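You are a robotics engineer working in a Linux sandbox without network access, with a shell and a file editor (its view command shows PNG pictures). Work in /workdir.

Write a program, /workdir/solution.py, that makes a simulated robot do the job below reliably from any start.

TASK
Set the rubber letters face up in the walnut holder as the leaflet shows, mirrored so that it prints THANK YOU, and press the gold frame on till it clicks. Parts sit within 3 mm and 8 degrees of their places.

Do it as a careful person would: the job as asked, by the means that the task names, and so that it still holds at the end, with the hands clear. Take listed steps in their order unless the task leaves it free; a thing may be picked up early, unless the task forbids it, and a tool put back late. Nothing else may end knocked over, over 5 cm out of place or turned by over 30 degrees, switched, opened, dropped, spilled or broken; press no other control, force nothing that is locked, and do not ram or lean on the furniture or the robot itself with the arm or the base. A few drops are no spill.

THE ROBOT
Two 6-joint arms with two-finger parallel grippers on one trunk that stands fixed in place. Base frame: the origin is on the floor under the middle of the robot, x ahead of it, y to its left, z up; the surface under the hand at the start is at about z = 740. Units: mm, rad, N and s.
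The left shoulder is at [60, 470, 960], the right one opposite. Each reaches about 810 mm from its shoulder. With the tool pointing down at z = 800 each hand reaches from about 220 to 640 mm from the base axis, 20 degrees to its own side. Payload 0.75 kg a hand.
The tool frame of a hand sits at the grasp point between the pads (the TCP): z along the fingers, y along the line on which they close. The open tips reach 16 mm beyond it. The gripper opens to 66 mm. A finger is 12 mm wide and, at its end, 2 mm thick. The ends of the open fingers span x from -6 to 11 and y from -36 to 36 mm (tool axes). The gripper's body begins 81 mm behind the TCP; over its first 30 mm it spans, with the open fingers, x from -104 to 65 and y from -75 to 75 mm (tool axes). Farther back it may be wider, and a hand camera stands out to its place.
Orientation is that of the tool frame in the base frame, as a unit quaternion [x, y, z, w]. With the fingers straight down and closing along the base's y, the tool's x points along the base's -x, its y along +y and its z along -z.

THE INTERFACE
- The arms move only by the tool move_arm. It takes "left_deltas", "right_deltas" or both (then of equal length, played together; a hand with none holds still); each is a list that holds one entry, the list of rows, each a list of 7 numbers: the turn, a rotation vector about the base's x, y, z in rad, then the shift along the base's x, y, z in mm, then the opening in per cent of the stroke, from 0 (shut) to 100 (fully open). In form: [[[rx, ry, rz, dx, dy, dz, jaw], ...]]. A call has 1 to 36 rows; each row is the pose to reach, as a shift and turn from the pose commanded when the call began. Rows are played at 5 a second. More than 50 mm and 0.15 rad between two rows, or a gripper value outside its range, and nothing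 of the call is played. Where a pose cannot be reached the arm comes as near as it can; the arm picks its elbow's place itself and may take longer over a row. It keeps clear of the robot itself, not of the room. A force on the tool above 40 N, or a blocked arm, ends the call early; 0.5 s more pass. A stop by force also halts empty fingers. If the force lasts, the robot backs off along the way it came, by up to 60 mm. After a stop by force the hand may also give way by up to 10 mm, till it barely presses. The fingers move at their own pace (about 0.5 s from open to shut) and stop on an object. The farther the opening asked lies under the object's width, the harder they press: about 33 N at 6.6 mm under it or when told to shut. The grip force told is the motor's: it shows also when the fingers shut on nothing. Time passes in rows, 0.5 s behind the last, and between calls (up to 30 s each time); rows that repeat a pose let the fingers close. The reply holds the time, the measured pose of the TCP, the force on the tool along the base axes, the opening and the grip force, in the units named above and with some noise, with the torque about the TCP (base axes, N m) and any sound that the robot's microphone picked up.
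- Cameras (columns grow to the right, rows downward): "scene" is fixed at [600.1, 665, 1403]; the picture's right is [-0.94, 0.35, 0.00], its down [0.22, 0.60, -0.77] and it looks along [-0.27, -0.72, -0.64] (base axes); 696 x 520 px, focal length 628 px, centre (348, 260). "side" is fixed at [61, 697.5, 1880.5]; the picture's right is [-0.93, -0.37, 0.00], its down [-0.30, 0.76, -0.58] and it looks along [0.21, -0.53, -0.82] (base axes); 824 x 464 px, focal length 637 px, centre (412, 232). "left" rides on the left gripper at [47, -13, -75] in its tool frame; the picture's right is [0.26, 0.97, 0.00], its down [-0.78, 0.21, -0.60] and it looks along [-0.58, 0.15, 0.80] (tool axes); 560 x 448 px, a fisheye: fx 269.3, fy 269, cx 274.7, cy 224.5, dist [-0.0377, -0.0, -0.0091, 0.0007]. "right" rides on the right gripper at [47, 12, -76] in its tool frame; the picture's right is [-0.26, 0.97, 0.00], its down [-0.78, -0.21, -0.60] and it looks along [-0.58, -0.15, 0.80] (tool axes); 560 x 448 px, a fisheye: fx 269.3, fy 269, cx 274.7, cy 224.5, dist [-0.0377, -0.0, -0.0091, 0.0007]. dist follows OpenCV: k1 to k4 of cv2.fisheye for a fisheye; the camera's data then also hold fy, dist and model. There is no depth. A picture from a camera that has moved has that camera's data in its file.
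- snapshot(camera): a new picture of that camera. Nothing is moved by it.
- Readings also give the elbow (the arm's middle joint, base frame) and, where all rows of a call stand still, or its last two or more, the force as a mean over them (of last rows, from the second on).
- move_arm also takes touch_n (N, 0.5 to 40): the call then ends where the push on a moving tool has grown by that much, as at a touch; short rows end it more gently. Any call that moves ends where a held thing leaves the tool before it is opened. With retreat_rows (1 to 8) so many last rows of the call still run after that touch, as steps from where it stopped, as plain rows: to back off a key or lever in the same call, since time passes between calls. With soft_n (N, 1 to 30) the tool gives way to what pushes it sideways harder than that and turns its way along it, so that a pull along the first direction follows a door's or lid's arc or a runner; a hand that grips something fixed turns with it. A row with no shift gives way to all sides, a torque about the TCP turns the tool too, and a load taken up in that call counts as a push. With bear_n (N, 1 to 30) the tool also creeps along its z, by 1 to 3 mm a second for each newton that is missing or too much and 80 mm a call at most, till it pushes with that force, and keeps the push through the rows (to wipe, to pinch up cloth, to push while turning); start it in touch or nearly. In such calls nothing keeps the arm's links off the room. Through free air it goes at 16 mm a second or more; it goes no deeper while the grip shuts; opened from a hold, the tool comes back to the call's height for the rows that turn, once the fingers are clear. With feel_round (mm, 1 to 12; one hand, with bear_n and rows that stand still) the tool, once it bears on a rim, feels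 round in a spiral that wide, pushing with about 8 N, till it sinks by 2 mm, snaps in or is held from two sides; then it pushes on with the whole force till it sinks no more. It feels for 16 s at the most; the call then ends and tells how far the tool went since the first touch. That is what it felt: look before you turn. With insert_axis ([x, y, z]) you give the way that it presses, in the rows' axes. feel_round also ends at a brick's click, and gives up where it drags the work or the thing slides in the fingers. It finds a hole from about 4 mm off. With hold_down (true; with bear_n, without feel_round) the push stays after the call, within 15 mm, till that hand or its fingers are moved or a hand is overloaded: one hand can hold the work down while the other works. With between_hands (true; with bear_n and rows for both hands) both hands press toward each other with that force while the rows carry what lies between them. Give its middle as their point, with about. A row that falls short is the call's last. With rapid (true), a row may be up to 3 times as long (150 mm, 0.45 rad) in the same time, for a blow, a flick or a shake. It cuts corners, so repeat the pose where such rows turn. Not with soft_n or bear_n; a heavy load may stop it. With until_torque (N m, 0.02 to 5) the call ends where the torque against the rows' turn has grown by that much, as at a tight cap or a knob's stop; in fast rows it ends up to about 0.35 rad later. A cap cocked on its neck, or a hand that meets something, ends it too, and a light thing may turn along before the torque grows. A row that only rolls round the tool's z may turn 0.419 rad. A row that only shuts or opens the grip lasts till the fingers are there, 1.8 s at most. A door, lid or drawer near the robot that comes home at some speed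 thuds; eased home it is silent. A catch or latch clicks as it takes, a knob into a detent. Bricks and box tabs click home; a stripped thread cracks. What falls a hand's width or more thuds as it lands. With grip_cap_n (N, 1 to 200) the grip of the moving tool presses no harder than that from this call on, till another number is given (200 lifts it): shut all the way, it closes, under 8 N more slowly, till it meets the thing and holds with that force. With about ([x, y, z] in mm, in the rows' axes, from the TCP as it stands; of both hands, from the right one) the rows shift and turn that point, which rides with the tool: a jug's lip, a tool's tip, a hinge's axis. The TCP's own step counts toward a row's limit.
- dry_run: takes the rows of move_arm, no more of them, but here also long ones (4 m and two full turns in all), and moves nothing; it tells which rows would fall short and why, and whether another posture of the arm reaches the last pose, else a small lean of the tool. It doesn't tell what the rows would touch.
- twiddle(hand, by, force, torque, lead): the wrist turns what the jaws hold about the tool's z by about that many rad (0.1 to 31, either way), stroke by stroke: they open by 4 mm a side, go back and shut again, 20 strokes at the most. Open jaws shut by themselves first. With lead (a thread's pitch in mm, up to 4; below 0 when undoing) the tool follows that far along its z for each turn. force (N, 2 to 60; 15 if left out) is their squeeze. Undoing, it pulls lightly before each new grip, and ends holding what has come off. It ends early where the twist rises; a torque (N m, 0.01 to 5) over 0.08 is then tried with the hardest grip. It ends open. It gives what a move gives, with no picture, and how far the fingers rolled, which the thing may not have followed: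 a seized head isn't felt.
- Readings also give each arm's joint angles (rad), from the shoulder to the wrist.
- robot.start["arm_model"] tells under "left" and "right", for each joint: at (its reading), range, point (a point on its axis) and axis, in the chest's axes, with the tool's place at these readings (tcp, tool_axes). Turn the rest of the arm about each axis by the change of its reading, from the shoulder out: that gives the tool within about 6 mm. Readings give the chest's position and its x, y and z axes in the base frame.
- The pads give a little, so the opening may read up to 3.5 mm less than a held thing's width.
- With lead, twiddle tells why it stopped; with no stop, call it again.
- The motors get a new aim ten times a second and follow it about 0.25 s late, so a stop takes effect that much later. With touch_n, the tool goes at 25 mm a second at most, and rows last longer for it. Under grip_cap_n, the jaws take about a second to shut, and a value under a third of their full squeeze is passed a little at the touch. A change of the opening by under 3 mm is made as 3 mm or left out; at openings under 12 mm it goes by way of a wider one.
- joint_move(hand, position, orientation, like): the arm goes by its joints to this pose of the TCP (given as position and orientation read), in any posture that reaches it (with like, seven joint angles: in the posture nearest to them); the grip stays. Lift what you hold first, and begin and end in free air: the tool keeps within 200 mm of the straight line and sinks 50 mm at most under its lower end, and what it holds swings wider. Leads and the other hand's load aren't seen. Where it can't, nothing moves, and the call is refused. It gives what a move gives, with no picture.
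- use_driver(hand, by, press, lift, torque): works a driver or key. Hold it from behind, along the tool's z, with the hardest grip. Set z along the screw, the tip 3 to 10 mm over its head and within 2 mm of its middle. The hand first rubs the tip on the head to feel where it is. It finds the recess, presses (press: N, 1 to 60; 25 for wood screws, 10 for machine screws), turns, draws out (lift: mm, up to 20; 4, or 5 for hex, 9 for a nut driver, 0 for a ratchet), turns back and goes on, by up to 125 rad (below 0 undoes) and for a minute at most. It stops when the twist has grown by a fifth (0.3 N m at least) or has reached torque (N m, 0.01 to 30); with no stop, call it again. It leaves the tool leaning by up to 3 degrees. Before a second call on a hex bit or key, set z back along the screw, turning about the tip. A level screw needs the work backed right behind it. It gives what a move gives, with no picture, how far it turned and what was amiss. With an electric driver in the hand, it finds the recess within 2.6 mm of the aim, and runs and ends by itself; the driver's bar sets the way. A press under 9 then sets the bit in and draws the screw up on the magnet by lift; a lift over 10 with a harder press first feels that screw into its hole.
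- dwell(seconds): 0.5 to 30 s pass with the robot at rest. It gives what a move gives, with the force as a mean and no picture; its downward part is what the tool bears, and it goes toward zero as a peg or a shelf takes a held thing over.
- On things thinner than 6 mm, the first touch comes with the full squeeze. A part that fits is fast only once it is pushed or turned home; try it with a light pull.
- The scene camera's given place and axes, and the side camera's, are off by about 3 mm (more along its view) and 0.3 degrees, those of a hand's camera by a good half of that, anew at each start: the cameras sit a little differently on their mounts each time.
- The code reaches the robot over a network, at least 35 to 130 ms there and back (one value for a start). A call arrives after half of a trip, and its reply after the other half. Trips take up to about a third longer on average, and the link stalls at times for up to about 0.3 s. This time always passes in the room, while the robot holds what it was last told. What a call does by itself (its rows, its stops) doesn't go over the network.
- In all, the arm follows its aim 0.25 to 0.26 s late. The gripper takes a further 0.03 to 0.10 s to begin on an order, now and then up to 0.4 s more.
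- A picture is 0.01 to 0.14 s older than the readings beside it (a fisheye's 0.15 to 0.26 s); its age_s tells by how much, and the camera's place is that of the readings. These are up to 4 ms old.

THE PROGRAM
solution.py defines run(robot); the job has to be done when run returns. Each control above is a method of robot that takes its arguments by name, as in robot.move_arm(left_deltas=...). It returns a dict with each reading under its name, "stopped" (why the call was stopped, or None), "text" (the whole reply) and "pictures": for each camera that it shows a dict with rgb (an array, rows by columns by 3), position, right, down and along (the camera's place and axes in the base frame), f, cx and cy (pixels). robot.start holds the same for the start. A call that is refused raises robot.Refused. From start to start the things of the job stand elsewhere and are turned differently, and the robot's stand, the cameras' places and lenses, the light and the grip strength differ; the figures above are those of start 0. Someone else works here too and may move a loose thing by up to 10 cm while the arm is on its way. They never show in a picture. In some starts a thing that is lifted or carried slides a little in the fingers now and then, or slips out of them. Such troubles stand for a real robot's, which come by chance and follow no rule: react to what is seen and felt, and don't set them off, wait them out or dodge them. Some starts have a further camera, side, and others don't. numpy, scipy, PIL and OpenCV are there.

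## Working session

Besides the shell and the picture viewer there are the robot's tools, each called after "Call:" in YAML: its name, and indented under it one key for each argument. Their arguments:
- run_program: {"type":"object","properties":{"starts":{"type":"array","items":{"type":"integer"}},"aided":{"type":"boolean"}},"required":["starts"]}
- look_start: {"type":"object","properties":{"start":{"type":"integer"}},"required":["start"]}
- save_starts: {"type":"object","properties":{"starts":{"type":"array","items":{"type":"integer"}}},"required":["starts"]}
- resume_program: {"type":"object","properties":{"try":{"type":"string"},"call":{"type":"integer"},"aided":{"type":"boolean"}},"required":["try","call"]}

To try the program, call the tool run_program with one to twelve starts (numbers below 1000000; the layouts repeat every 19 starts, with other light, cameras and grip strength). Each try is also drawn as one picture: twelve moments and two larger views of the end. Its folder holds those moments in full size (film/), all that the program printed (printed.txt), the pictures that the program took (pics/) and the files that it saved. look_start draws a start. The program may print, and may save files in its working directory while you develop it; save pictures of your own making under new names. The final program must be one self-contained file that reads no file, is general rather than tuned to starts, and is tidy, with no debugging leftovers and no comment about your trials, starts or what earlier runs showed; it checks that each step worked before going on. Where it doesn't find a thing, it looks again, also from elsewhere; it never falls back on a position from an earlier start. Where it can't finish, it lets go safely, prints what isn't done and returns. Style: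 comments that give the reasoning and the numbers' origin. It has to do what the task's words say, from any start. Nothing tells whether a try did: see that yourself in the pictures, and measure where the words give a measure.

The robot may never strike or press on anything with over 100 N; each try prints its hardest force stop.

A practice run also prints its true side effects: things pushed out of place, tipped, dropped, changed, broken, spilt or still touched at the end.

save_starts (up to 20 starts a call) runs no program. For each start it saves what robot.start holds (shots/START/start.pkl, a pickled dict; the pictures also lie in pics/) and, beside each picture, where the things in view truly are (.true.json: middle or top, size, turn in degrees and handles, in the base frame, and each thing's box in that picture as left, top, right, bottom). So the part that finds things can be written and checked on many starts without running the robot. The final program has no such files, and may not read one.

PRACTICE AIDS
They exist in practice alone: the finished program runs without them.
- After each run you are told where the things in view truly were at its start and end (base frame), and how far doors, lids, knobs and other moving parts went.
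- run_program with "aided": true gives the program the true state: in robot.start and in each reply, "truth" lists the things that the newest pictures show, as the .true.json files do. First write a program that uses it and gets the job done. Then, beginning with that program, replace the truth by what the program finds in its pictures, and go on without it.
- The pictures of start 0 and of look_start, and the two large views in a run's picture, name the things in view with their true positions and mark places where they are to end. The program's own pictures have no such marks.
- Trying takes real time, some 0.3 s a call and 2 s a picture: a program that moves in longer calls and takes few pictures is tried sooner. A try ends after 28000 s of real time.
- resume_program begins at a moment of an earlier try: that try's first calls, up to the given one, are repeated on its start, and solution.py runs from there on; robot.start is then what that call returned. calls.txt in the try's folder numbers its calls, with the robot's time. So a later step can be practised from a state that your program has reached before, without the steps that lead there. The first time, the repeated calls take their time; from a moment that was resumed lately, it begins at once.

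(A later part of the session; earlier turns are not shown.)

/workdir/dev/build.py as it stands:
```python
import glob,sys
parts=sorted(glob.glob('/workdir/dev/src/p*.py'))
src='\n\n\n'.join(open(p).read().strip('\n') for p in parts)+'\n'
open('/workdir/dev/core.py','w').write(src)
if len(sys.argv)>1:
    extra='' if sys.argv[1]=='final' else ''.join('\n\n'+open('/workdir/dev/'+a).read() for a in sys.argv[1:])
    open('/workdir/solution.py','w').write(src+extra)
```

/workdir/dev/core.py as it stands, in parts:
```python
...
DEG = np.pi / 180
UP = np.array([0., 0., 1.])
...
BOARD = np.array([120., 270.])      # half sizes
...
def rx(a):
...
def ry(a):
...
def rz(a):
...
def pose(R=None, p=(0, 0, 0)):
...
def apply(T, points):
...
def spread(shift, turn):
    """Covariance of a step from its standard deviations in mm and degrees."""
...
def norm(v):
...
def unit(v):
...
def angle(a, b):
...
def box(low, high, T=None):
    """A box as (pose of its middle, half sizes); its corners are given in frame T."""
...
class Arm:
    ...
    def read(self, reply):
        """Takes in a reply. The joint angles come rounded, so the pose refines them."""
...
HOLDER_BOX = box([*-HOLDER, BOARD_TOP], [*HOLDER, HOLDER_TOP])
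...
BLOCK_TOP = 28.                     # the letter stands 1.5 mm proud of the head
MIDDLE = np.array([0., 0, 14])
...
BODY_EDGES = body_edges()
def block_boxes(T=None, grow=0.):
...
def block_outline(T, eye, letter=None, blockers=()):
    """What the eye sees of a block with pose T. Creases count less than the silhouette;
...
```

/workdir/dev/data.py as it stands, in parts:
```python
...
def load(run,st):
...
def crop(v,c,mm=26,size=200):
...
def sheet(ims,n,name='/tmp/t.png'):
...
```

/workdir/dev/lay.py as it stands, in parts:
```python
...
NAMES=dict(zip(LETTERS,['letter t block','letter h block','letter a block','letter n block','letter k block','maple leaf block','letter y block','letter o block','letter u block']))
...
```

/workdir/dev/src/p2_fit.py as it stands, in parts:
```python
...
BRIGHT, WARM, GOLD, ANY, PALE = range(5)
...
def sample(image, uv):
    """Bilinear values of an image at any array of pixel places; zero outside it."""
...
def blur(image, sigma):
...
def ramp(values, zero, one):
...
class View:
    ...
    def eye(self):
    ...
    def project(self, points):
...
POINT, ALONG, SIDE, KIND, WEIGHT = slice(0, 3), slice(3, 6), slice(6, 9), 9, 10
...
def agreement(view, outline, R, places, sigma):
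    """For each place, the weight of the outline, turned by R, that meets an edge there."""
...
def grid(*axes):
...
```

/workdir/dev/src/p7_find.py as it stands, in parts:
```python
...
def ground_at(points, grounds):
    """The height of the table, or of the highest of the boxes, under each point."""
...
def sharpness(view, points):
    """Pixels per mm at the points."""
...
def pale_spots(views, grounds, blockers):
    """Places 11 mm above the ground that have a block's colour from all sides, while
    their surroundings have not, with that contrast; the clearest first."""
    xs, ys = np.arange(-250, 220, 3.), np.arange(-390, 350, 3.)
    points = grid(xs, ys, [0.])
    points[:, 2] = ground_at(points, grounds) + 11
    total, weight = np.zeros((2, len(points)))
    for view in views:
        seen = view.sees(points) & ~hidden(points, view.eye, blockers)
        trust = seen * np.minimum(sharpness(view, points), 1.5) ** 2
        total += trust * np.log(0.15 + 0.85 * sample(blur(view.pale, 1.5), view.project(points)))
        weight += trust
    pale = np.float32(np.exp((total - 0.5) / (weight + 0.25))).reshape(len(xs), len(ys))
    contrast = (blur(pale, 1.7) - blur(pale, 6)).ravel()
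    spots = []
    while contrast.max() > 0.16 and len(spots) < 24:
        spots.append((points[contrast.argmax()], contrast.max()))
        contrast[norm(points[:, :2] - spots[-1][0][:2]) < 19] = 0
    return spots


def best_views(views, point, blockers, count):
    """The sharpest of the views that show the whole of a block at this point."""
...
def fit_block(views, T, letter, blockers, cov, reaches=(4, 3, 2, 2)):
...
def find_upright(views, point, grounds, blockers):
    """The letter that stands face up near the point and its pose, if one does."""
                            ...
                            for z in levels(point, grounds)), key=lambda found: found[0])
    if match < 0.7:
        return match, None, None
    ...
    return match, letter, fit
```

```bash
cd /workdir/dev; python3 - <<'E'
p='src/p7_find.py'; s=open(p).read()
s=s.replace('''    contrast = (blur(pale, 1.7) - blur(pale, 6)).ravel()
    spots = []
    while contrast.max() > 0.16 and len(spots) < 24:''','''    pale = blur(pale, 1.5)
    # Against the palest pair of opposite neighbours 22 mm off, a long edge shows none.
    pairs = [(np.roll(pale, way, (0, 1)) + np.roll(pale, np.negative(way), (0, 1))) / 2
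             for way in ((7, 0), (7, 3), (5, 5), (3, 7), (0, 7), (-3, 7), (-5, 5), (-7, 3))]
    contrast = (pale - np.max(pairs, 0)).ravel()
    spots = []
    while contrast.max() > 0.12 and len(spots) < 16:''')
s=s.replace("if match < 0.7:","if match < 0.8:")
s+='''

# How a block can rest on the level: on its foot, its letter, a flat side, a stepped
# side, and that side's two edges (16 degrees on). Against something else, it leans anyhow.
RESTING = (np.eye(3), rx(np.pi), ry(np.pi / 2), rx(np.pi / 2), rx(106.2 * DEG))
LEANING = [turn(a * DEG) for turn in (rx, ry) for a in (25, 60, 125, 155)] + [
    rx(a * DEG) @ rz(b * DEG) for a in (30, 70, 110, 150) for b in (45, 135)]


def set_down(R, places, grounds):
    """The origins of a block, turned by R, that rests with its middle over each place."""
    points = (BODY_EDGES[::2, POINT] - MIDDLE) @ R.T
    height = (ground_at(places[:, None] + points, grounds) - points[:, 2]).max(1)
    return np.c_[places[:, :2], height] - R @ MIDDLE


def silhouette_score(views, T, places, blockers, blur_mm):
    """How well a block's silhouette meets the border of the pale, for each origin."""
    total = weight = 0
    for view in views:
        outline = block_outline(T, view.eye, None, blockers)
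        outline = outline[outline[:, WEIGHT] == 1]
        outline[:, KIND] = PALE
        sigma = float(np.ceil(blur_mm * sharpness(view, T[:3, 3])))
        if len(outline):
            total += agreement(view, outline, T[:3, :3], places, sigma)
            weight += len(outline) * min(sharpness(view, T[:3, 3]), 1)
    return total / (weight + 10) + np.zeros(len(places))


def face_darkness(views, T):
    """How much darker the darkest third of the letter's face is than its brightest,
    in the view that faces it best; None if none does."""
    top = apply(T, BLOCK_TOP * UP)
    view = max(views, key=lambda view: unit(view.eye - top) @ T[:3, 2])
    if unit(view.eye - top) @ T[:3, 2] < 0.3:
        return None
    face = apply(T, grid(np.arange(-6.5, 7), np.arange(-6.5, 7), [BLOCK_TOP - 0.5]))
    return np.ptp(np.percentile(sample(view.log, view.project(face)).mean(-1), (15, 85)))


def find_lying(views, point, grounds, blockers):
    """The pose of a block that lies anyhow near the point, and how well it fits."""
    places = point + grid(np.arange(-10.5, 11, 3), np.arange(-10.5, 11, 3), [0])
    guesses = []
    for kind, tilt in enumerate((*RESTING, *LEANING)):
        for yaw in np.arange(0, 180 if kind < 2 else 360, 15) * DEG:
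            R = rz(yaw) @ tilt
            origins = set_down(R, places, grounds)
            score = silhouette_score(views, pose(R, np.median(origins, 0)), origins, blockers, 1.2)
            guesses.append((score.max(), kind < len(RESTING), pose(R, origins[score.argmax()])))
    guesses.sort(key=lambda guess: -guess[0])
    found = []
    for level, count, cov in ((True, 12, spread([2, 2, 0.7], [1.5, 1.5, 8])),
                              (False, 8, spread(2, 12))):
        for _, _, T in [guess for guess in guesses if guess[1] == level][:count]:
            fit = fit_block(views, T, None, blockers, cov, (5, 4, 3, 2, 2))
            score = fit.share + silhouette_score(views, fit.T, fit.T[None, :3, 3], blockers, 0.5)[0]
            darkness = face_darkness(views, fit.T)
            if darkness is not None:        # a letter makes about 1.2, a bare face 0.1
                score += 0.3 * ramp(darkness, 0.3, 0.8) - 0.15
            found.append((score + 0.08 * level, fit, level, darkness))
    return sorted(found, key=lambda pair: -pair[0])
'''
open(p,'w').write(s)
E
python3 build.py
cat > c2.py <<'E'
from data import *
from lay import NAMES
import time
G=[box([*-BOARD,0],[*BOARD,10]),HOLDER_BOX,box([60,-115,10],[110,115,24])]
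ims=[]
for st in (12,6,2,15,4,9):
    log,L=load('006',st); V=[v for v in L if v.tag=='survey' and v.share>.45]
    tr=V[-1].truth; C={l:apply(V[0].base,tr[n]['centre']) for l,n in NAMES.items()}
    B=list(G[1:]); S=pale_spots(V,G,G[1:]); ls=''
    for p,c in S:
        W=best_views(V,p,G[1:],3)
        if W:
            m,letter,f=find_upright(W,p,G,G[1:])
            if f and f.share>.5: B+=block_boxes(f.T,2); ls+=f'{letter}{c:.2f} '
    print(st,ls)
    for p,c in pale_spots(V,G,B):
        l=min(C,key=lambda l:norm(C[l][:2]-p[:2])); d=norm(C[l][:2]-p[:2]); t=tr[NAMES[l]]
        print(f'  {p} {c:.2f} '+(f'{l} d={d:.0f} t{t["tilt"]} yaw {t["yaw"]}' if d<20 else '-----'))
        for name,VV in (('survey',V),('close',[v for v in L if v.share>.45])):
            W=best_views(VV,p,B,3); t0=time.time()
            if not W: continue
            F=find_lying(W,p,G,B); z0=F[0][1].T[:3,2]
            alt=[f for f in F if angle(f[1].T[:3,2],z0)>.5][:1]
            for s,f,lev,dk in F[:1]+alt:
                print(f'     {name} n{len(W)} {s:.2f} sh {f.share:.2f} {lev} {dk and round(float(dk),2)} err {(apply(f.T,MIDDLE)-C[l]).round(1)} z {f.T[:3,2]} x {f.T[:3,0]} {time.time()-t0:.1f}s')
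            if d<20 and name=='close':
                for v in W+W[:3-len(W)]:
                    im,M=crop(v,C[l]); o=block_outline(F[0][1].T,v.eye); 
                    for u in v.project(apply(F[0][1].T,o[:,POINT])): cv2.circle(im,tuple(np.int32(M@[*u,1])),1,(0,0,255),-1)
                    ims.append(im)
sheet(ims,6)
E
python3 c2.py
```

```text
12 Y0.68 A0.66 O0.64 K0.61 leaf0.58 N0.56 H0.45 U0.44 T0.36 
  [-217.  105.   11.] 0.28 -----
     survey n2 0.57 sh 0.33 False None err [-101.5  -72.1   -7. ] z [ 0.18 -0.95  0.24] x [-0.81 -0.    0.59] 1.8s
     survey n2 0.55 sh 0.37 False None err [-104.8  -64.5   -8.5] z [-0.45  0.38 -0.81] x [0.28 0.92 0.27] 1.8s
     close n3 0.50 sh 0.29 False None err [-105.3  -66.2   -8.6] z [-0.44  0.08 -0.89] x [ 0.9   0.03 -0.44] 2.6s
     close n3 0.44 sh 0.25 False None err [-105.5  -63.3   -8.8] z [-0.38 -0.46 -0.8 ] x [-0.91  0.03  0.42] 2.6s
  [113. 189.  21.] 0.24 T d=15 t0 yaw 72.0
  [-73. -36.  21.] 0.23 -----
     survey n3 0.44 sh 0.17 True None err [ 15.3 -45.3  -1.5] z [-0.01 -0.   -1.  ] x [ 0.03  1.   -0.  ] 2.6s
     survey n3 0.34 sh 0.15 False None err [ 13.7 -46.7  -0.2] z [ 0.3   0.65 -0.7 ] x [-0.86  0.5   0.1 ] 2.6s
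     close n3 0.16 sh 0.08 True None err [  7.  -35.7  -1.8] z [ 0.39 -0.88 -0.27] x [ 0.91  0.41 -0.01] 2.5s
     close n3 0.16 sh 0.08 True None err [  4.7 -56.4  -2. ] z [ 0.03  0.96 -0.28] x [-1.    0.03  0.  ] 2.5s
  [ 152. -270.   11.] 0.22 -----
     survey n2 0.46 sh 0.28 False None err [122.5 -72.8  -8. ] z [ 0.31 -0.5  -0.81] x [-0.43 -0.83  0.35] 1.8s
     survey n2 0.42 sh 0.25 False None err [123.1 -72.4  -9.2] z [-0.18 -0.96 -0.22] x [-0.73 -0.02  0.69] 1.8s
     close n3 0.55 sh 0.26 False None err [123.4 -88.   -6.3] z [ 0.29 -0.35 -0.89] x [-0.39 -0.89  0.23] 2.5s
     close n3 0.52 sh 0.19 True None err [130.7 -87.8 -14.9] z [-0.18 -0.98  0.02] x [-0.   -0.02 -1.  ] 2.5s
  [-214. -198.   11.] 0.19 -----
     close n3 0.37 sh 0.24 True None err [-110.5  -51.9  -14.4] z [ 0.19 -0.98  0.01] x [ 0. -0. -1.] 2.5s
     close n3 0.36 sh 0.30 False None err [-103.6  -46.8   -7.7] z [-0.41  0.01 -0.91] x [ 0.91  0.   -0.41] 2.5s
  [-73. 348.  11.] 0.19 -----
     survey n3 0.20 sh 0.06 True None err [ 37.1  85.4 -15.1] z [ 0.01  1.   -0.  ] x [ 0. -0. -1.] 2.5s
     survey n3 0.18 sh 0.05 True None err [ 34.7  85.1 -11.6] z [ 0.  0. -1.] x [-0.2   0.98  0.  ] 2.5s
     close n3 0.31 sh 0.14 True None err [ 31.6  87.9 -15. ] z [0.19 0.98 0.  ] x [ 0.  0. -1.] 2.5s
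     close n3 0.30 sh 0.13 True None err [ 27.4  85.7 -15.1] z [-0.72  0.7  -0.  ] x [ 0.01  0.   -1.  ] 2.5s
  [-133.  342.   11.] 0.17 -----
     survey n3 0.28 sh 0.13 True None err [ -9.1  90.4 -15.1] z [ 1.   -0.04  0.01] x [ 0.01 -0.   -1.  ] 2.4s
     survey n3 0.28 sh 0.12 True None err [-11.2  94.4 -15. ] z [-0.2   0.98  0.  ] x [ 0.  0. -1.] 2.4s
     close n3 0.23 sh 0.10 True None err [ -9.9  84.8 -11.6] z [ 0.96  0.1  -0.27] x [-0.1   0.99  0.  ] 2.7s
     close n3 0.23 sh 0.11 True None err [-15.   92.3 -14.8] z [-0.09  1.   -0.01] x [ 0.   -0.01 -1.  ] 2.7s
  [-199.  312.   11.] 0.17 -----
     survey n1 0.55 sh 0.29 True None err [-85.1  62.7 -11.7] z [-0.  0. -1.] x [ 1. -0. -0.] 1.1s
     survey n1 0.51 sh 0.24 True None err [-82.7  65.1 -11.8] z [ 0.96  0.04 -0.28] x [-0.04  1.    0.  ] 1.1s
     close n3 0.46 sh 0.24 True None err [-88.5  66.1 -11.2] z [ 0.    0.01 -1.  ] x [ 1.   -0.03  0.  ] 2.7s
     close n3 0.44 sh 0.25 True None err [-86.8  66.4 -12.2] z [-1.   -0.03  0.01] x [ 0.03 -1.    0.01] 2.7s
  [-118.  237.   21.] 0.16 U d=16 t0 yaw 61.0
  [143. 126.  11.] 0.16 -----
     survey n3 0.65 sh 0.47 False None err [ 30.3 -77.2  -8.4] z [ 0.46  0.02 -0.89] x [-0.05  1.   -0.  ] 2.8s
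     survey n3 0.55 sh 0.32 True None err [ 37.8 -81.9 -15.2] z [ 0.03 -1.    0.  ] x [ 0. -0. -1.] 2.8s
     close n3 0.70 sh 0.36 True None err [ 37.8 -82.1 -15.2] z [ 0.05 -1.   -0.01] x [-0.    0.01 -1.  ] 2.8s
     close n3 0.68 sh 0.32 True None err [ 39.6 -79.8 -15.2] z [ 1.    0.07 -0.01] x [-0.01 -0.   -1.  ] 2.8s
  [-118.  312.   11.] 0.16 -----
     survey n3 0.48 sh 0.26 True None err [ -1.2  71.3 -14.9] z [ 0.03  1.   -0.  ] x [ 0. -0. -1.] 2.6s
     survey n3 0.44 sh 0.19 True None err [  0.6  67.  -15. ] z [ 1.   -0.06 -0.  ] x [-0.  0. -1.] 2.6s
     close n3 0.47 sh 0.34 False None err [ 3.5 64.2 -9.6] z [ 0.83  0.1  -0.55] x [-0.    0.98  0.17] 2.8s
     close n3 0.45 sh 0.26 True None err [  4.7  66.4 -11.3] z [-0.    0.01 -1.  ] x [-0.    1.    0.01] 2.8s
  [101. 309.  11.] 0.15 -----
     survey n3 0.37 sh 0.15 True None err [-12.3 113.2 -12. ] z [-0.96  0.07 -0.28] x [-0.08 -1.   -0.  ] 2.7s
     survey n3 0.37 sh 0.17 True None err [ -8.6 114.8 -14.8] z [ 0.97 -0.26  0.  ] x [ 0. -0. -1.] 2.7s
     close n3 0.48 sh 0.17 True None err [ -7.8 112.8 -11.8] z [-0.96  0.02 -0.28] x [-0.02 -1.   -0.01] 2.8s
     close n3 0.43 sh 0.18 True None err [ -4.4 114.2 -11.5] z [-0.02  0.   -1.  ] x [ 1.    0.   -0.02] 2.8s
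  [ 215. -111.   11.] 0.15 -----
     survey n2 0.44 sh 0.12 True 0.83 err [191.6  76.6 -10.1] z [ 0. -0.  1.] x [-0.73  0.68  0.  ] 1.9s
     survey n2 0.41 sh 0.13 False 0.85 err [192.3  81.   -6. ] z [-0.5   0.06  0.86] x [ 0.6  -0.7   0.39] 1.9s
     close n3 0.36 sh 0.14 False 1.04 err [180.   63.9  -7.5] z [-0.27  0.31  0.91] x [-0.34 -0.92  0.21] 2.9s
     close n3 0.34 sh 0.17 True None err [183.1  66.7 -11.9] z [ 0.96  0.03 -0.29] x [-0.03  1.   -0.  ] 2.9s
  [-217.  213.   11.] 0.14 -----
     close n3 0.39 sh 0.19 True None err [-111.6  -29.8  -11.5] z [-0.   -0.01 -1.  ] x [-0.01  1.   -0.01] 3.0s
     close n3 0.37 sh 0.22 False None err [-103.8  -51.    -7.8] z [-0.41 -0.49 -0.77] x [-0.89  0.02  0.46] 3.0s
  [107. 264.  21.] 0.14 -----
     survey n3 0.35 sh 0.17 True None err [-3.5 74.  -4.7] z [ 0.95 -0.32  0.  ] x [ 0.  0. -1.] 3.0s
     survey n3 0.35 sh 0.18 True None err [-12.7  73.2  -1.9] z [-0.95  0.1  -0.28] x [-0.11 -0.99 -0.01] 3.0s
     close n3 0.24 sh 0.11 True None err [-15.   73.9  -1.9] z [-0.96  0.04 -0.28] x [-0.04 -1.   -0.01] 3.0s
     close n3 0.23 sh 0.10 True None err [-17.3  73.9  -2. ] z [ 0.96  0.05 -0.28] x [-0.05  1.    0.01] 3.0s
  [-88. 267.  21.] 0.13 -----
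     survey n2 0.39 sh 0.18 True None err [35.4 24.2 -1.3] z [-0. -0. -1.] x [ 1.  0. -0.] 1.8s
     survey n2 0.34 sh 0.30 False None err [12.1  3.2  0.1] z [ 0.97 -0.03 -0.23] x [0.2  0.65 0.74] 1.8s
     close n3 0.31 sh 0.17 True None err [13.6  7.7 -5.2] z [ 0.96  0.28 -0.  ] x [-0.   -0.01 -1.  ] 2.8s
     close n3 0.31 sh 0.18 True None err [12.3  5.1 -5.2] z [-0.98 -0.19  0.  ] x [-0. -0. -1.] 2.8s
6 A0.61 Y0.56 H0.53 N0.47 U0.40 leaf0.37 T0.36 O0.36 
  [-100. -312.   11.] 0.36 K d=4 t180 yaw 180.0
     survey n3 1.05 sh 0.57 False None err [-0.3 -0.4  1.9] z [-0.01  0.11 -0.99] x [-1.   -0.01  0.01] 2.5s
     survey n3 0.86 sh 0.44 False None err [-0.5  0.2  0.6] z [-0.01 -0.41 -0.91] x [ 1.    0.   -0.02] 2.5s
     close n3 1.12 sh 0.56 False None err [-0.1 -0.7  1.5] z [-0.    0.08 -1.  ] x [-1.  0.  0.] 2.6s
     close n3 0.81 sh 0.33 True None err [-0.1 -3.  -0.9] z [ 0.01  0.96 -0.3 ] x [-1.    0.01  0.  ] 2.6s
  [-70. -12.  21.] 0.26 N d=16 t0 yaw 74.0
  [-217.  -90.   11.] 0.24 -----
     survey n2 0.68 sh 0.39 True None err [-151.   -55.6  -15. ] z [ 0.17  0.98 -0.  ] x [ 0. -0. -1.] 1.8s
     survey n2 0.64 sh 0.40 False None err [-144.3  -61.7  -10.8] z [-0.49 -0.2  -0.85] x [ 0.15 -0.98  0.15] 1.8s
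     close n3 0.58 sh 0.28 False 1.94 err [-138.2  -61.1   -9.8] z [ 0.81 -0.15  0.57] x [ 0.57 -0.01 -0.82] 2.5s
     close n3 0.43 sh 0.30 False None err [-140.5  -52.7   -9.8] z [-0.41 -0.75 -0.52] x [-0.79 -0.    0.61] 2.5s
  [-76. 348.  11.] 0.23 -----
     survey n3 0.24 sh 0.09 True None err [ 18.5  73.5 -15.2] z [-0.17  0.98  0.  ] x [-0.  0. -1.] 2.5s
     survey n3 0.24 sh 0.10 True None err [ 19.3  74.  -11.6] z [ 0.  0. -1.] x [0.03 1.   0.  ] 2.5s
     close n3 0.43 sh 0.25 True None err [ 18.2  83.3 -11.2] z [ 0.07  0.   -1.  ] x [ 1.   -0.    0.07] 2.5s
     close n3 0.37 sh 0.20 True None err [ 13.9  88.3 -11.8] z [-0.96  0.04 -0.29] x [-0.04 -1.   -0.  ] 2.5s
  [185. 141.  11.] 0.22 -----
     survey n3 0.67 sh 0.35 True None err [ 82.  -78.3 -11.6] z [ 0.    0.01 -1.  ] x [0.01 1.   0.01] 2.5s
     survey n3 0.66 sh 0.40 False None err [ 76.6 -78.5 -10.9] z [ 0.51  0.03 -0.86] x [-0.    1.    0.03] 2.5s
     close n3 0.54 sh 0.27 True None err [ 75.3 -80.  -12. ] z [ 0.01  0.   -1.  ] x [0.05 1.   0.  ] 2.5s
     close n3 0.51 sh 0.28 True None err [ 76.5 -85.9 -11.3] z [-0.02 -0.96 -0.27] x [ 1.   -0.02 -0.01] 2.5s
  [ 170. -258.   11.] 0.21 -----
     survey n3 0.53 sh 0.27 False None err [124.6 -85.7  -7.6] z [0.42 0.01 0.91] x [ 0.89  0.19 -0.41] 2.7s
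     survey n3 0.41 sh 0.35 False 0.11 err [115.6 -79.5  -8.4] z [-0.39  0.84  0.39] x [ 0.68 -0.02  0.73] 2.7s
     close n3 0.56 sh 0.28 False None err [119.  -87.3  -8.1] z [ 0.14 -0.45 -0.88] x [-0.59 -0.75  0.29] 2.7s
     close n3 0.53 sh 0.24 False None err [118.9 -84.6  -9.6] z [ 0.32 -0.86 -0.4 ] x [0.79 0.01 0.62] 2.7s
  [-214. -198.   11.] 0.20 -----
     close n3 0.48 sh 0.34 False None err [-111.1   32.8   -8.9] z [-0.42 -0.24 -0.88] x [-0.9  -0.01  0.43] 2.7s
     close n3 0.47 sh 0.27 True None err [-116.6   36.9  -12.1] z [0.09 1.   0.01] x [-1.    0.09  0.01] 2.7s
  [-103. -333.   11.] 0.19 K d=17 t180 yaw 180.0
     survey n2 1.03 sh 0.54 True None err [ 1.  -4.9 -1.5] z [ 0.01 -0.01 -1.  ] x [1.   0.01 0.01] 1.9s
     survey n2 0.97 sh 0.53 False None err [ 0.6 -4.7  3.3] z [-0.03 -0.47  0.88] x [ 1.   -0.    0.03] 1.9s
     close n3 0.85 sh 0.42 False None err [-0.1 -6.4  0.2] z [-0.   -0.68 -0.73] x [ 1.   -0.   -0.01] 2.6s
     close n3 0.80 sh 0.43 False None err [-0.1 -4.5  3.3] z [-0.   -0.9   0.44] x [ 1.   -0.01 -0.01] 2.6s
  [-118.  312.   11.] 0.19 -----
     survey n2 0.60 sh 0.38 False None err [-14.8  46.   -8.2] z [ 0.47  0.51 -0.72] x [-0.02  0.82  0.57] 1.9s
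     survey n2 0.55 sh 0.30 True None err [-25.6  53.6 -11.9] z [-0.96  0.03 -0.29] x [-0.03 -1.   -0.  ] 1.9s
     close n3 0.49 sh 0.27 True None err [-12.4  54.9 -12.3] z [-0.96  0.03 -0.28] x [-0.03 -1.   -0.  ] 2.7s
     close n3 0.48 sh 0.27 True None err [-13.   54.8 -12.1] z [ 1.   -0.05 -0.01] x [0.05 1.   0.01] 2.7s
  [ 98. 213.  21.] 0.18 U d=15 t0 yaw 7.0
  [-103.  252.   21.] 0.17 leaf d=14 t0 yaw 61.0
  [-130.  342.   11.] 0.17 -----
     survey n3 0.32 sh 0.16 True None err [-25.7  77.8 -11.9] z [-0.96  0.09 -0.28] x [-0.09 -1.   -0.  ] 2.7s
     survey n3 0.30 sh 0.15 True None err [-25.2  79.8 -12.1] z [1.   0.01 0.01] x [-0.01  1.   -0.  ] 2.7s
     close n3 0.30 sh 0.18 True None err [-36.1  90.4 -12.3] z [-0.01  1.   -0.  ] x [-1.   -0.01  0.02] 2.7s
     close n3 0.30 sh 0.16 True None err [-33.7  73.4 -11.5] z [ 0.01  0.   -1.  ] x [-0.3   0.95 -0.  ] 2.7s
  [-70. 309.  11.] 0.17 -----
     survey n3 0.52 sh 0.25 True None err [ 19.6  53.3 -11.8] z [-0.96  0.06 -0.27] x [-0.06 -1.   -0.  ] 2.6s
     survey n3 0.52 sh 0.24 True None err [ 24.9  53.  -11.6] z [ 0.96  0.03 -0.28] x [-0.04  1.    0.  ] 2.6s
     close n3 0.44 sh 0.21 True None err [ 37.4  55.3 -11.6] z [ 0.01  0.   -1.  ] x [0.01 1.   0.  ] 2.6s
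     close n3 0.43 sh 0.21 True None err [ 24.6  54.9 -12.1] z [ 1.   -0.06  0.  ] x [0.06 1.   0.01] 2.6s
  [ -82. -117.   21.] 0.17 -----
     survey n3 0.39 sh 0.13 True None err [ -4.5 -79.1  -2.2] z [-0.21 -0.98  0.  ] x [ 0.98 -0.21 -0.01] 2.7s
     survey n3 0.38 sh 0.12 True None err [ -3.7 -80.8  -1.5] z [-0.  0. -1.] x [-0.98  0.19  0.01] 2.7s
     close n3 0.37 sh 0.09 True None err [ -4.5 -80.7  -1.4] z [ 0.02  0.   -1.  ] x [ 1.   -0.02  0.02] 2.7s
     close n3 0.35 sh 0.09 True None err [ -4.5 -94.9  -2. ] z [ 0.01  0.96 -0.28] x [-1.    0.02  0.  ] 2.7s
  [ 65. 267.  21.] 0.16 T d=17 t0 yaw 166.0
  [-199.  312.   11.] 0.16 -----
     survey n1 0.53 sh 0.28 True None err [-104.8   50.5  -11.4] z [ 0. -0. -1.] x [ 1. -0.  0.] 1.0s
     survey n1 0.53 sh 0.26 True None err [-103.2   53.6  -11.9] z [ 0.96  0.03 -0.28] x [-0.03  1.    0.  ] 1.0s
     close n3 0.42 sh 0.21 True None err [-95.4  60.4 -14.9] z [-0.02  1.    0.  ] x [-0.01  0.   -1.  ] 2.7s
     close n3 0.42 sh 0.19 True None err [-106.8   54.2  -11.9] z [-0.99 -0.11 -0.  ] x [ 0.11 -0.99 -0.  ] 2.7s
2 K0.62 U0.57 leaf0.56 H0.51 N0.47 Y0.45 A0.39 
  [-142. -168.   11.] 0.50 O d=6 t90 yaw 110.0
     survey n3 1.22 sh 0.68 True None err [-0.3 -0.4  0.6] z [-0.84  0.54  0.01] x [-0.02 -0.   -1.  ] 2.7s
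     survey n3 0.77 sh 0.38 True None err [ 4.9 -0.8  3.5] z [ 0.01  0.01 -1.  ] x [0.51 0.86 0.01] 2.7s
     close n3 1.02 sh 0.45 True 1.28 err [-1.3 -0.8 -0.1] z [-0.85  0.53  0.01] x [-0.01 -0.   -1.  ] 2.6s
     close n3 0.65 sh 0.24 False 0.77 err [2.2 0.5 7.2] z [ 0.45 -0.11  0.89] x [ 0.3   0.95 -0.03] 2.6s
  [-130.  240.   11.] 0.48 T d=5 t28 yaw 120.0
     survey n2 1.31 sh 0.64 False 1.12 err [-0.5 -0.1  0.9] z [-0.45  0.    0.89] x [ 0.5  -0.83  0.26] 1.8s
     survey n2 0.83 sh 0.37 True None err [-0.8  0.7  0.3] z [-0.79  0.61  0.  ] x [-0.  0. -1.] 1.8s
     close n3 1.22 sh 0.48 False 1.33 err [-1.  -0.4 -1.5] z [-0.47 -0.03  0.88] x [ 0.47 -0.85  0.22] 2.6s
     close n3 0.89 sh 0.43 False None err [ 1.5  0.2 -2.9] z [ 0.59  0.08 -0.8 ] x [ 0.49 -0.82  0.28] 2.6s
  [-73. -30.  21.] 0.30 -----
     survey n3 0.53 sh 0.17 True None err [17.5 59.1 -1.5] z [-0.01  0.   -1.  ] x [0.02 1.   0.  ] 2.6s
     survey n3 0.47 sh 0.13 True None err [16.3 58.9 -1.8] z [ 0.96 -0.06 -0.27] x [ 0.07  1.   -0.  ] 2.6s
     close n3 0.35 sh 0.11 True None err [14.6 53.6 -2.2] z [-0.02  1.    0.  ] x [-1.   -0.02 -0.01] 2.7s
     close n3 0.33 sh 0.10 True None err [13.1 50.1 -1.5] z [ 0. -0. -1.] x [-0.97  0.23 -0.  ] 2.7s
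  [-118.  312.   11.] 0.26 -----
     survey n3 0.57 sh 0.31 True None err [19.7 87.2 -9.9] z [ 0.01  1.   -0.  ] x [-0. -0. -1.] 2.6s
     survey n3 0.54 sh 0.26 True None err [21.3 80.7 -7. ] z [ 0.96  0.01 -0.28] x [-0.01  1.    0.  ] 2.6s
     close n3 0.44 sh 0.18 True None err [24.5 81.7 -7.3] z [-0.95  0.05 -0.3 ] x [-0.05 -1.   -0.01] 2.5s
     close n3 0.40 sh 0.19 True None err [  4.3  87.3 -10. ] z [0.01 1.   0.  ] x [ 0.  0. -1.] 2.5s
  [-217.  129.   11.] 0.25 -----
     survey n2 0.62 sh 0.38 False None err [ -84.3 -111.5   -2.6] z [-0.26 -0.49 -0.83] x [ 0.31 -0.86  0.41] 1.8s
     survey n2 0.60 sh 0.35 True None err [ -92.  -114.1  -10.1] z [ 0.27 -0.96  0.01] x [-0.   -0.01 -1.  ] 1.8s
     close n3 0.50 sh 0.22 True None err [ -90.  -117.2   -6.4] z [-0.01  0.   -1.  ] x [-0.03  1.    0.  ] 2.5s
     close n3 0.42 sh 0.17 True None err [-91.3 -96.2 -10.1] z [ 0.25 -0.97  0.01] x [-0.   -0.01 -1.  ] 2.5s
  [-73. 348.  11.] 0.22 -----
     survey n3 0.26 sh 0.11 True None err [-11.5 110.  -15.1] z [-0.28  0.96  0.  ] x [-0.  0. -1.] 2.5s
     survey n3 0.23 sh 0.10 True None err [-14.  110.6 -11.5] z [ 0.  0. -1.] x [0.02 1.   0.  ] 2.5s
     close n3 0.27 sh 0.14 True None err [-20.6 131.8 -15.2] z [ 0.97  0.22 -0.  ] x [-0.  0. -1.] 2.6s
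     close n3 0.26 sh 0.15 True None err [ -4.  111.4 -11.6] z [-0.92  0.28 -0.28] x [-0.29 -0.96 -0.  ] 2.6s
  [ 209. -174.   11.] 0.19 -----
     survey n3 0.44 sh 0.21 True None err [165.9  52.4 -12.1] z [ 1.   -0.09 -0.  ] x [ 0.09  1.   -0.  ] 2.5s
     survey n3 0.40 sh 0.17 True None err [166.9  59.9 -12. ] z [ 0.69  0.73 -0.  ] x [-0.73  0.69  0.  ] 2.5s
< truncated lines 167-248 >
... 0.44 False None err [-115.9   42.7   -6.8] z [-0.37 -0.02  0.93] x [-0.93  0.03 -0.37] 2.0s
     close n3 0.64 sh 0.21 True 1.24 err [-118.4   51.9  -12. ] z [ 0.13 -0.99  0.  ] x [ 0.99  0.13 -0.01] 2.9s
     close n3 0.54 sh 0.28 False None err [-113.5   51.7   -8.4] z [-0.32 -0.42 -0.85] x [ 0.27 -0.9   0.35] 2.9s
  [-130.  342.   11.] 0.16 -----
     survey n3 0.35 sh 0.20 True None err [-90.7 139.6 -12. ] z [-0.96  0.02 -0.28] x [-0.02 -1.   -0.  ] 2.8s
     survey n3 0.30 sh 0.14 True None err [-89.5 132.3 -15.1] z [-0.67  0.74 -0.  ] x [ 0. -0. -1.] 2.8s
     close n3 0.34 sh 0.18 True None err [-103.4  139.4  -11.3] z [-0. -0. -1.] x [-0.2   0.98  0.  ] 2.8s
     close n3 0.28 sh 0.13 True None err [-90.6 137.5 -15.2] z [-0.7  -0.71  0.  ] x [ 0. -0. -1.] 2.8s
  [104. 312.  11.] 0.16 -----
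     survey n3 0.40 sh 0.27 False None err [131.2 111.4  -9. ] z [-0.03  0.56 -0.83] x [ 0.01 -0.83 -0.56] 2.8s
     survey n3 0.39 sh 0.20 True None err [132.  124.5 -15. ] z [-0.03  1.    0.  ] x [-0.  0. -1.] 2.8s
     close n3 0.40 sh 0.24 False None err [127.8 111.7  -8.2] z [ 0.28  0.45 -0.85] x [ 0.96 -0.22  0.2 ] 2.8s
     close n3 0.38 sh 0.18 True None err [132.1 124.4 -14.9] z [-0.03  1.    0.  ] x [-0.01  0.   -1.  ] 2.8s
  [-214. -201.   11.] 0.15 -----
     close n3 0.44 sh 0.32 False None err [-162.3  -62.    -9.5] z [-0.85  0.    0.52] x [-0.52  0.02 -0.85] 2.9s
     close n3 0.43 sh 0.31 False None err [-155.2  -61.5   -7.2] z [-0.5  -0.05 -0.87] x [ 0.87  0.02 -0.5 ] 2.9s
  [  71. -267.   21.] 0.15 A d=18 t0 yaw 96.0
  [-106. -264.   21.] 0.14 -----
     survey n3 0.38 sh 0.16 True None err [-74.  -84.5  -1.9] z [-0.   -0.96 -0.28] x [ 1.   -0.    0.01] 2.9s
     survey n3 0.36 sh 0.12 True None err [-83.3 -83.   -5.4] z [-0.98 -0.17  0.  ] x [-0. -0. -1.] 2.9s
     close n3 0.38 sh 0.14 True None err [-76.  -87.5  -5.2] z [ 0.31 -0.95 -0.  ] x [-0.  0. -1.] 2.9s
     close n3 0.37 sh 0.16 True None err [-77.7 -88.   -5.1] z [-0.25 -0.97 -0.  ] x [-0.    0.01 -1.  ] 2.9s
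  [-244.  252.   11.] 0.14 -----
     close n1 0.14 sh 0.01 True None err [-126.3  125.5  -15.1] z [-0.86  0.5   0.  ] x [-0.  0. -1.] 1.2s
     close n1 0.13 sh 0.01 True None err [-126.3  125.5  -15.1] z [-1. -0.  0.] x [-0. -0. -1.] 1.2s
4 Y0.66 leaf0.54 A0.48 T0.47 O0.44 U0.35 K0.33 H0.33 
  [-217.  102.   11.] 0.32 -----
     survey n2 0.68 sh 0.43 True None err [-108.8  -75.7  -12. ] z [0.17 0.98 0.01] x [-0.98  0.17  0.  ] 1.9s
     survey n2 0.64 sh 0.37 True None err [-108.9  -80.2  -11.8] z [-0.08 -0.96 -0.28] x [ 1.   -0.09  0.  ] 1.9s
     close n3 0.73 sh 0.30 True 1.77 err [-108.8  -82.2  -11.9] z [ 0.11  0.99 -0.  ] x [-0.99  0.11  0.  ] 2.7s
     close n3 0.54 sh 0.28 True None err [-107.3  -83.3  -11.6] z [-0.01  0.   -1.  ] x [-0.47  0.88  0.01] 2.7s
  [-82. -51.  21.] 0.30 -----
     survey n3 0.40 sh 0.15 True None err [-0.1 87.2 -1.3] z [-0.   -0.01 -1.  ] x [ 1.    0.04 -0.  ] 2.7s
     survey n3 0.33 sh 0.14 False None err [ 0.1 79.   1.6] z [-0.4  -0.33 -0.86] x [ 0.16 -0.94  0.29] 2.7s
     close n3 0.28 sh 0.12 True None err [ 0.  85.  -1.4] z [ 0.    0.01 -1.  ] x [ 1.   -0.03  0.  ] 2.8s
     close n3 0.26 sh 0.10 True None err [11.5 84.4 -5.2] z [-1.   -0.05  0.  ] x [-0.  0. -1.] 2.8s
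  [-220. -156.   11.] 0.28 -----
     survey n1 0.73 sh 0.43 False None err [-116.7  -14.7   -8.9] z [-0.43  0.82 -0.39] x [-0.68 -0.    0.74] 1.1s
     survey n1 0.71 sh 0.39 False None err [-116.6  -14.4   -8.7] z [-0.41 -0.83 -0.38] x [-0.68  0.    0.73] 1.1s
     close n3 0.44 sh 0.21 True None err [-128.8  -22.4  -12.1] z [ 0.1  -0.99 -0.01] x [ 0.99  0.1  -0.  ] 2.7s
     close n3 0.42 sh 0.23 False None err [-122.1  -29.8   -8. ] z [-0.48  0.06 -0.87] x [ 0.88  0.02 -0.48] 2.7s
  [-112.  282.   11.] 0.24 N d=15 t90 yaw -50.0
     survey n3 0.77 sh 0.45 False 0.7 err [ -0.5 -13.1   5.5] z [-0.01 -0.89  0.45] x [-0.01 -0.45 -0.89] 2.7s
     survey n3 0.69 sh 0.41 False 0.62 err [ -0.5 -10.3   6.1] z [ 0.02 -0.43  0.9 ] x [-0.02 -0.9  -0.43] 2.7s
     close n3 0.69 sh 0.41 True None err [ -0.4 -11.5  -1.3] z [ 0.   -1.    0.01] x [-0.   -0.01 -1.  ] 2.7s
     close n3 0.62 sh 0.32 True None err [ 1.1 -4.8  2.8] z [ 0.01 -0.02 -1.  ] x [ 0.    1.   -0.02] 2.7s
  [-76. 348.  11.] 0.21 -----
     survey n3 0.26 sh 0.12 True None err [35.6 40.4 -0.1] z [0.06 1.   0.  ] x [ 0.  0. -1.] 2.7s
     survey n3 0.25 sh 0.12 True None err [33.3 40.   3.4] z [ 0. -0. -1.] x [ 0.02  1.   -0.  ] 2.7s
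     close n3 0.41 sh 0.24 True None err [44.6 44.3  3.4] z [ 0. -0. -1.] x [ 0.12  0.99 -0.  ] 2.5s
     close n3 0.39 sh 0.20 True None err [39.5 40.8  3.2] z [-0.95 -0.18 -0.27] x [ 0.18 -0.98  0.  ] 2.5s
  [179.  54.  11.] 0.18 -----
     survey n3 0.42 sh 0.33 False None err [ 110.6 -116.8   -7. ] z [ 0.52  0.15 -0.84] x [-0.03  0.99  0.16] 2.5s
     survey n3 0.42 sh 0.35 False None err [ 110.1 -116.6   -8.3] z [ 0.2  -0.93 -0.32] x [-0.75 -0.36  0.56] 2.5s
     close n3 0.43 sh 0.26 True None err [ 98.  -95.4 -11.4] z [ 0.96 -0.02 -0.27] x [0.02 1.   0.  ] 2.5s
     close n3 0.41 sh 0.25 True None err [  98.9 -116.1  -14.9] z [ 0.84 -0.54  0.  ] x [ 0. -0. -1.] 2.5s
  [-70. 309.  11.] 0.16 -----
     survey n3 0.46 sh 0.21 True None err [37.3 20.2  3.1] z [-0.99 -0.1  -0.01] x [ 0.1  -0.99 -0.  ] 2.6s
     survey n3 0.43 sh 0.23 False None err [42.7 11.5  7.9] z [-0.47  0.45 -0.76] x [-0.87 -0.34  0.35] 2.6s
     close n3 0.42 sh 0.22 True None err [43.9 21.2  3.6] z [-0.01  0.04 -1.  ] x [-0.01  1.    0.04] 2.5s
     close n3 0.42 sh 0.21 True None err [48.2 21.   3.1] z [-0.96  0.04 -0.29] x [-0.03 -1.   -0.02] 2.5s
  [-79. -96.  21.] 0.16 -----
     survey n2 0.49 sh 0.25 False None err [ 9.9 46.7  2.4] z [ 0.34 -0.46 -0.82] x [ 0.92 -0.02  0.39] 1.8s
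     survey n2 0.41 sh 0.17 True None err [12.  48.1 -1.9] z [-0.44 -0.9  -0.  ] x [ 0.9  -0.44 -0.  ] 1.8s
     close n3 0.30 sh 0.10 True None err [ 3.2 48.7 -2.6] z [-0.95  0.1  -0.29] x [-0.1 -1.  -0. ] 2.6s
     close n3 0.27 sh 0.09 True None err [ 2.9 46.7 -2.5] z [-0.47 -0.84 -0.28] x [ 0.87 -0.49 -0.  ] 2.6s
  [-241.  174.   11.] 0.16 -----
     close n3 0.68 sh 0.31 True 1.67 err [-117.9   -9.1  -11.9] z [1.   0.07 0.  ] x [-0.07  1.    0.  ] 2.6s
     close n3 0.61 sh 0.36 True None err [-114.9   -9.   -11.8] z [-1.   -0.06 -0.  ] x [ 0.06 -1.    0.  ] 2.6s
  [-250.  246.   11.] 0.16 -----
     close n3 0.40 sh 0.18 False 1.48 err [-129.2  -44.     9.2] z [-0.08 -0.45  0.89] x [-0.68  0.67  0.28] 2.6s
     close n3 0.40 sh 0.22 True None err [-138.9  -43.4    0.1] z [-0.05 -1.   -0.01] x [-0.    0.01 -1.  ] 2.6s
  [ -85. -180.   21.] 0.16 -----
     survey n3 0.30 sh 0.09 True None err [ -2.9 -52.2  -2.1] z [-0.81 -0.52 -0.28] x [ 0.55 -0.84 -0.01] 2.6s
     survey n3 0.29 sh 0.11 True None err [ -0.3 -46.9  -2. ] z [ 0.9   0.33 -0.29] x [-0.34  0.94 -0.  ] 2.6s
     close n3 0.23 sh 0.11 True None err [ -1.6 -35.8  -2.3] z [-0.3  -0.91 -0.27] x [ 0.95 -0.32 -0.  ] 2.6s
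     close n3 0.22 sh 0.11 True None err [ -3.  -35.   -1.3] z [ 0.   -0.01 -1.  ] x [-0.86  0.5  -0.  ] 2.6s
  [-133.  342.   11.] 0.16 -----
     survey n3 0.39 sh 0.23 True None err [-9.5 36.8 -0.1] z [-0.95 -0.3   0.  ] x [-0.  0. -1.] 2.8s
     survey n3 0.35 sh 0.19 True None err [-13.3  35.2   3.6] z [-0.01 -0.   -1.  ] x [-0.12  0.99 -0.  ] 2.8s
     close n3 0.44 sh 0.25 True None err [-27.   43.8  -0.3] z [-0.01  1.   -0.01] x [ 0.02 -0.   -1.  ] 2.8s
     close n3 0.38 sh 0.24 False None err [-26.2  37.9   4.9] z [ 0.28 -0.32 -0.91] x [-0.   -0.94  0.33] 2.8s
  [-217.  210.   11.] 0.16 -----
     close n3 0.46 sh 0.27 True None err [-113.3   30.4  -13.9] z [-1.    0.02 -0.01] x [ 0.01  0.   -1.  ] 2.8s
     close n3 0.41 sh 0.27 False None err [-109.6   29.7  -10.4] z [-0.77 -0.01  0.63] x [-0.63  0.08 -0.77] 2.8s
  [-25. 306.  11.] 0.16 -----
     survey n2 0.46 sh 0.33 False None err [ 0.8 44.1 -7.1] z [ 0.4   0.36 -0.84] x [ 0.91 -0.22  0.34] 1.8s
     survey n2 0.43 sh 0.24 True None err [  5.9  49.9 -12. ] z [ 0.98 -0.21 -0.  ] x [ 0.21  0.98 -0.  ] 1.8s
     close n3 0.55 sh 0.31 True None err [ -4.2  51.5 -11.5] z [ 0.02  0.   -1.  ] x [1.   0.   0.02] 2.7s
     close n3 0.51 sh 0.26 True None err [  0.9  51.6 -12.1] z [1.   0.   0.02] x [-0.    1.    0.01] 2.7s
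  [101. 312.  11.] 0.16 -----
     survey n3 0.42 sh 0.27 False None err [118.4  43.6  -9.4] z [-0.02  0.57 -0.82] x [ 0.01 -0.82 -0.57] 2.7s
     survey n3 0.40 sh 0.22 True None err [121.5  56.7 -15.1] z [0.02 1.   0.  ] x [ 0.  0. -1.] 2.7s
     close n3 0.47 sh 0.20 True None err [110.1  51.4 -11.5] z [ 0.  0. -1.] x [-1.    0.02 -0.  ] 2.7s
     close n3 0.42 sh 0.17 True None err [110.1  50.9 -12. ] z [ 1.   -0.05 -0.  ] x [0.05 1.   0.01] 2.7s
  [ -1. 348.  11.] 0.15 -----
     survey n3 0.32 sh 0.14 True None err [ 23.1  69.7 -15.1] z [-0.19  0.98  0.  ] x [-0.  0. -1.] 2.6s
     survey n3 0.32 sh 0.16 True None err [ 15.2  87.  -15. ] z [-0.97  0.22 -0.  ] x [ 0.  0. -1.] 2.6s
     close n3 0.36 sh 0.17 True None err [ 15.2  84.9 -12.5] z [-0.97 -0.   -0.26] x [ 0. -1. -0.] 2.7s
     close n3 0.34 sh 0.15 True None err [ 13.7  83.2 -11.4] z [ 0.02  0.   -1.  ] x [-0.02  1.    0.  ] 2.7s
9 K0.64 H0.63 T0.62 U0.61 Y0.58 A0.56 leaf0.55 O0.39 
  [-217.  105.   11.] 0.27 -----
     survey n2 0.60 sh 0.40 False None err [-115.5  -76.6   -9.3] z [-0.21 -0.94 -0.28] x [-0.8  0.   0.6] 1.9s
     survey n2 0.57 sh 0.37 True None err [-124.2  -73.1  -11.3] z [ 0.01  0.   -1.  ] x [0.01 1.   0.  ] 1.9s
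     close n3 0.62 sh 0.28 True 1.77 err [-123.5  -80.2  -12. ] z [0.07 1.   0.  ] x [-1.    0.07  0.01] 2.7s
     close n3 0.53 sh 0.32 True None err [-121.6  -84.2  -11.2] z [ 0.    0.01 -1.  ] x [0.33 0.94 0.01] 2.7s
  [158. 114.  11.] 0.22 -----
     survey n3 0.69 sh 0.46 False None err [117.6 -76.7  -8.9] z [ 0.47 -0.12 -0.88] x [-0.06 -0.99  0.1 ] 2.7s
     survey n3 0.62 sh 0.32 True None err [129.3 -78.3 -14.8] z [ 0.99  0.13 -0.  ] x [-0. -0. -1.] 2.7s
     close n3 0.87 sh 0.40 True 1.01 err [121.8 -76.2 -11.9] z [-0.96 -0.   -0.28] x [ 0.   -1.    0.01] 2.8s
     close n3 0.61 sh 0.33 True None err [119.  -75.9 -12. ] z [-0.   -0.01 -1.  ] x [ 0.03  1.   -0.01] 2.8s
  [-217. -201.   11.] 0.22 -----
     close n3 0.47 sh 0.36 False None err [-102.     7.    -8.8] z [-0.47 -0.29 -0.83] x [-0.87 -0.02  0.49] 2.7s
     close n3 0.44 sh 0.23 True None err [-108.2   14.9  -11.1] z [-0.01 -0.01 -1.  ] x [ 0.12  0.99 -0.02] 2.7s
  [-37. 282.  11.] 0.20 N d=16 t90 yaw -13.0
     survey n3 0.75 sh 0.50 False None err [-0.9 -2.9  0.4] z [-0.06 -0.36 -0.93] x [ 0.97 -0.25  0.03] 2.6s
     survey n3 0.72 sh 0.45 True 0.42 err [-1.2 -3.3  0.1] z [-0.18 -0.94 -0.29] x [ 0.98 -0.19  0.  ] 2.6s
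     close n3 0.65 sh 0.31 False None err [-0.7 -4.1  2. ] z [-0.14 -0.4  -0.91] x [ 0.96 -0.29 -0.02] 2.7s
     close n3 0.60 sh 0.29 True None err [-3.2 -8.4 -0.1] z [-0.21 -0.93 -0.29] x [ 0.97 -0.22  0.01] 2.7s
  [-202.  312.   11.] 0.17 -----
     survey n1 0.58 sh 0.31 True None err [-159.5   16.     0.5] z [-0. -0. -1.] x [ 1.  0. -0.] 1.1s
     survey n1 0.58 sh 0.37 False None err [-160.8   12.6    5.6] z [-0.48  0.2  -0.85] x [-0.87 -0.01  0.49] 1.1s
     close n3 0.50 sh 0.25 True None err [-156.9   18.1    0.4] z [ 0.96 -0.07 -0.28] x [0.07 1.   0.01] 2.6s
     close n3 0.46 sh 0.23 True None err [-162.6   19.2   -0.1] z [-0.96  0.06 -0.28] x [-0.06 -1.   -0.  ] 2.6s
  [-118.  312.   11.] 0.17 -----
     survey n3 0.56 sh 0.31 True None err [-75.6  19.2  -0. ] z [ 0.96  0.02 -0.27] x [-0.02  1.    0.  ] 2.6s
     survey n3 0.54 sh 0.30 True None err [-76.6  25.3  -2.7] z [0. 1. 0.] x [ 0.  0. -1.] 2.6s
     close n3 0.50 sh 0.27 True None err [-76.8  24.2  -2.3] z [ 0.02  1.   -0.  ] x [-0.01 -0.   -1.  ] 2.6s
     close n3 0.49 sh 0.24 True None err [-89.8  22.4  -3.3] z [-0.97 -0.23 -0.  ] x [ 0. -0. -1.] 2.6s
  [-73. 348.  11.] 0.17 -----
     survey n3 0.27 sh 0.14 True None err [-44.2  40.1   0.1] z [-0.04  1.   -0.  ] x [-1.   -0.04 -0.  ] 2.6s
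     survey n3 0.24 sh 0.12 True None err [-43.6  39.5   0.4] z [ 0. -0. -1.] x [ 0.06  1.   -0.  ] 2.6s
     close n3 0.45 sh 0.26 True None err [-49.3  39.6   1.2] z [ 0.02 -0.01 -1.  ] x [ 1.   -0.03  0.02] 2.6s
     close n3 0.42 sh 0.24 True None err [-48.2  39.3   0.2] z [ 0.97  0.01 -0.25] x [-0.02  1.   -0.02] 2.6s
  [101. 315.  11.] 0.16 -----
     survey n3 0.33 sh 0.16 True None err [129.7  19.1  -0.1] z [-0.96  0.02 -0.28] x [-0.02 -1.   -0.  ] 2.6s
     survey n3 0.32 sh 0.16 True None err [145.8   6.5  -3.1] z [-0.48  0.88 -0.  ] x [-0. -0. -1.] 2.6s
     close n3 0.42 sh 0.22 True None err [145.5  21.3   0.2] z [-0.01 -0.01 -1.  ] x [ 1.    0.   -0.01] 2.5s
     close n3 0.41 sh 0.19 True None err [149.   22.4  -3.1] z [ 0.98 -0.18  0.  ] x [ 0.  0. -1.] 2.5s
  [ 32. 180.  21.] 0.16 T d=14 t0 yaw 38.0
  [ 110. -186.   21.] 0.15 O d=18 t0 yaw -84.0
  [-220.  216.   11.] 0.15 -----
     close n3 0.46 sh 0.26 True None err [-123.3   48.5  -10.9] z [ 0.    0.01 -1.  ] x [ 1.   -0.04  0.  ] 2.6s
     close n3 0.43 sh 0.25 True None err [-126.2   49.2  -14.6] z [ 0.2   0.98 -0.  ] x [-0.  0. -1.] 2.6s
  [-91.  18.  21.] 0.15 Y d=16 t0 yaw 65.0
  [-34. 318.  11.] 0.15 -----
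     survey n3 0.73 sh 0.40 True None err [-0.2  6.  -0.5] z [ 0.17  0.94 -0.28] x [-0.98  0.18 -0.  ] 2.6s
     survey n3 0.60 sh 0.33 True None err [-3.1  5.2 -0.4] z [-0.66  0.7  -0.28] x [-0.73 -0.69 -0.  ] 2.6s
     close n3 0.49 sh 0.23 True None err [-0.2  7.9  0.2] z [ 0.01 -0.   -1.  ] x [-0.99  0.14 -0.01] 2.6s
     close n3 0.47 sh 0.22 True None err [ 2.2 10.3 -0.3] z [ 0.28  0.96 -0.01] x [-0.96  0.28  0.01] 2.6s
  [-223.  -93.   11.] 0.14 -----
     survey n2 0.69 sh 0.30 True 1.17 err [-130.8   47.5  -15.2] z [ 0.8 -0.6  0. ] x [ 0.  0. -1.] 1.8s
     survey n2 0.60 sh 0.39 True None err [-130.5   48.5  -11.3] z [ 0.01  0.   -1.  ] x [-0.05  1.   -0.  ] 1.8s
     close n3 0.66 sh 0.33 False 1.36 err [-120.2   36.2   -6.2] z [ 0.51 -0.35  0.78] x [-0.84  0.01  0.55] 2.6s
     close n3 0.60 sh 0.28 False 1.54 err [-122.8   54.6   -5.9] z [ 0.27 -0.89  0.37] x [-0.7   0.08  0.71] 2.6s
  [ 203. -291.   11.] 0.14 -----
     survey n2 0.47 sh 0.20 True None err [100.7 -83.2 -15. ] z [-0. -1. -0.] x [-0.  0. -1.] 1.8s
     survey n2 0.45 sh 0.26 False None err [ 96.7 -76.6 -11.2] z [ 0.03 -0.87 -0.48] x [ 0.71 -0.32  0.63] 1.8s
     close n3 0.50 sh 0.30 False None err [ 97.8 -79.8  -8.8] z [-0.29 -0.41 -0.86] x [ 0.92 -0.36 -0.14] 2.5s
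     close n3 0.49 sh 0.24 True None err [ 93.8 -79.  -11.8] z [ 0. -0. -1.] x [0.33 0.94 0.  ] 2.5s
  [-133.  342.   11.] 0.14 -----
     survey n3 0.33 sh 0.17 True None err [-89.6  38.2  -3.1] z [-0.42  0.91  0.  ] x [ 0.  0. -1.] 2.6s
     survey n3 0.31 sh 0.16 True None err [-87.2  45.9  -3.2] z [ 1.   -0.02  0.  ] x [ 0. -0. -1.] 2.6s
     close n3 0.46 sh 0.26 False None err [-104.1   37.5    5.6] z [-0.44  0.83 -0.34] x [0.57 0.55 0.61] 2.5s
     close n3 0.38 sh 0.17 True None err [-109.5   32.5   -3. ] z [-0.22 -0.98 -0.  ] x [-0.  0. -1.] 2.5s
```

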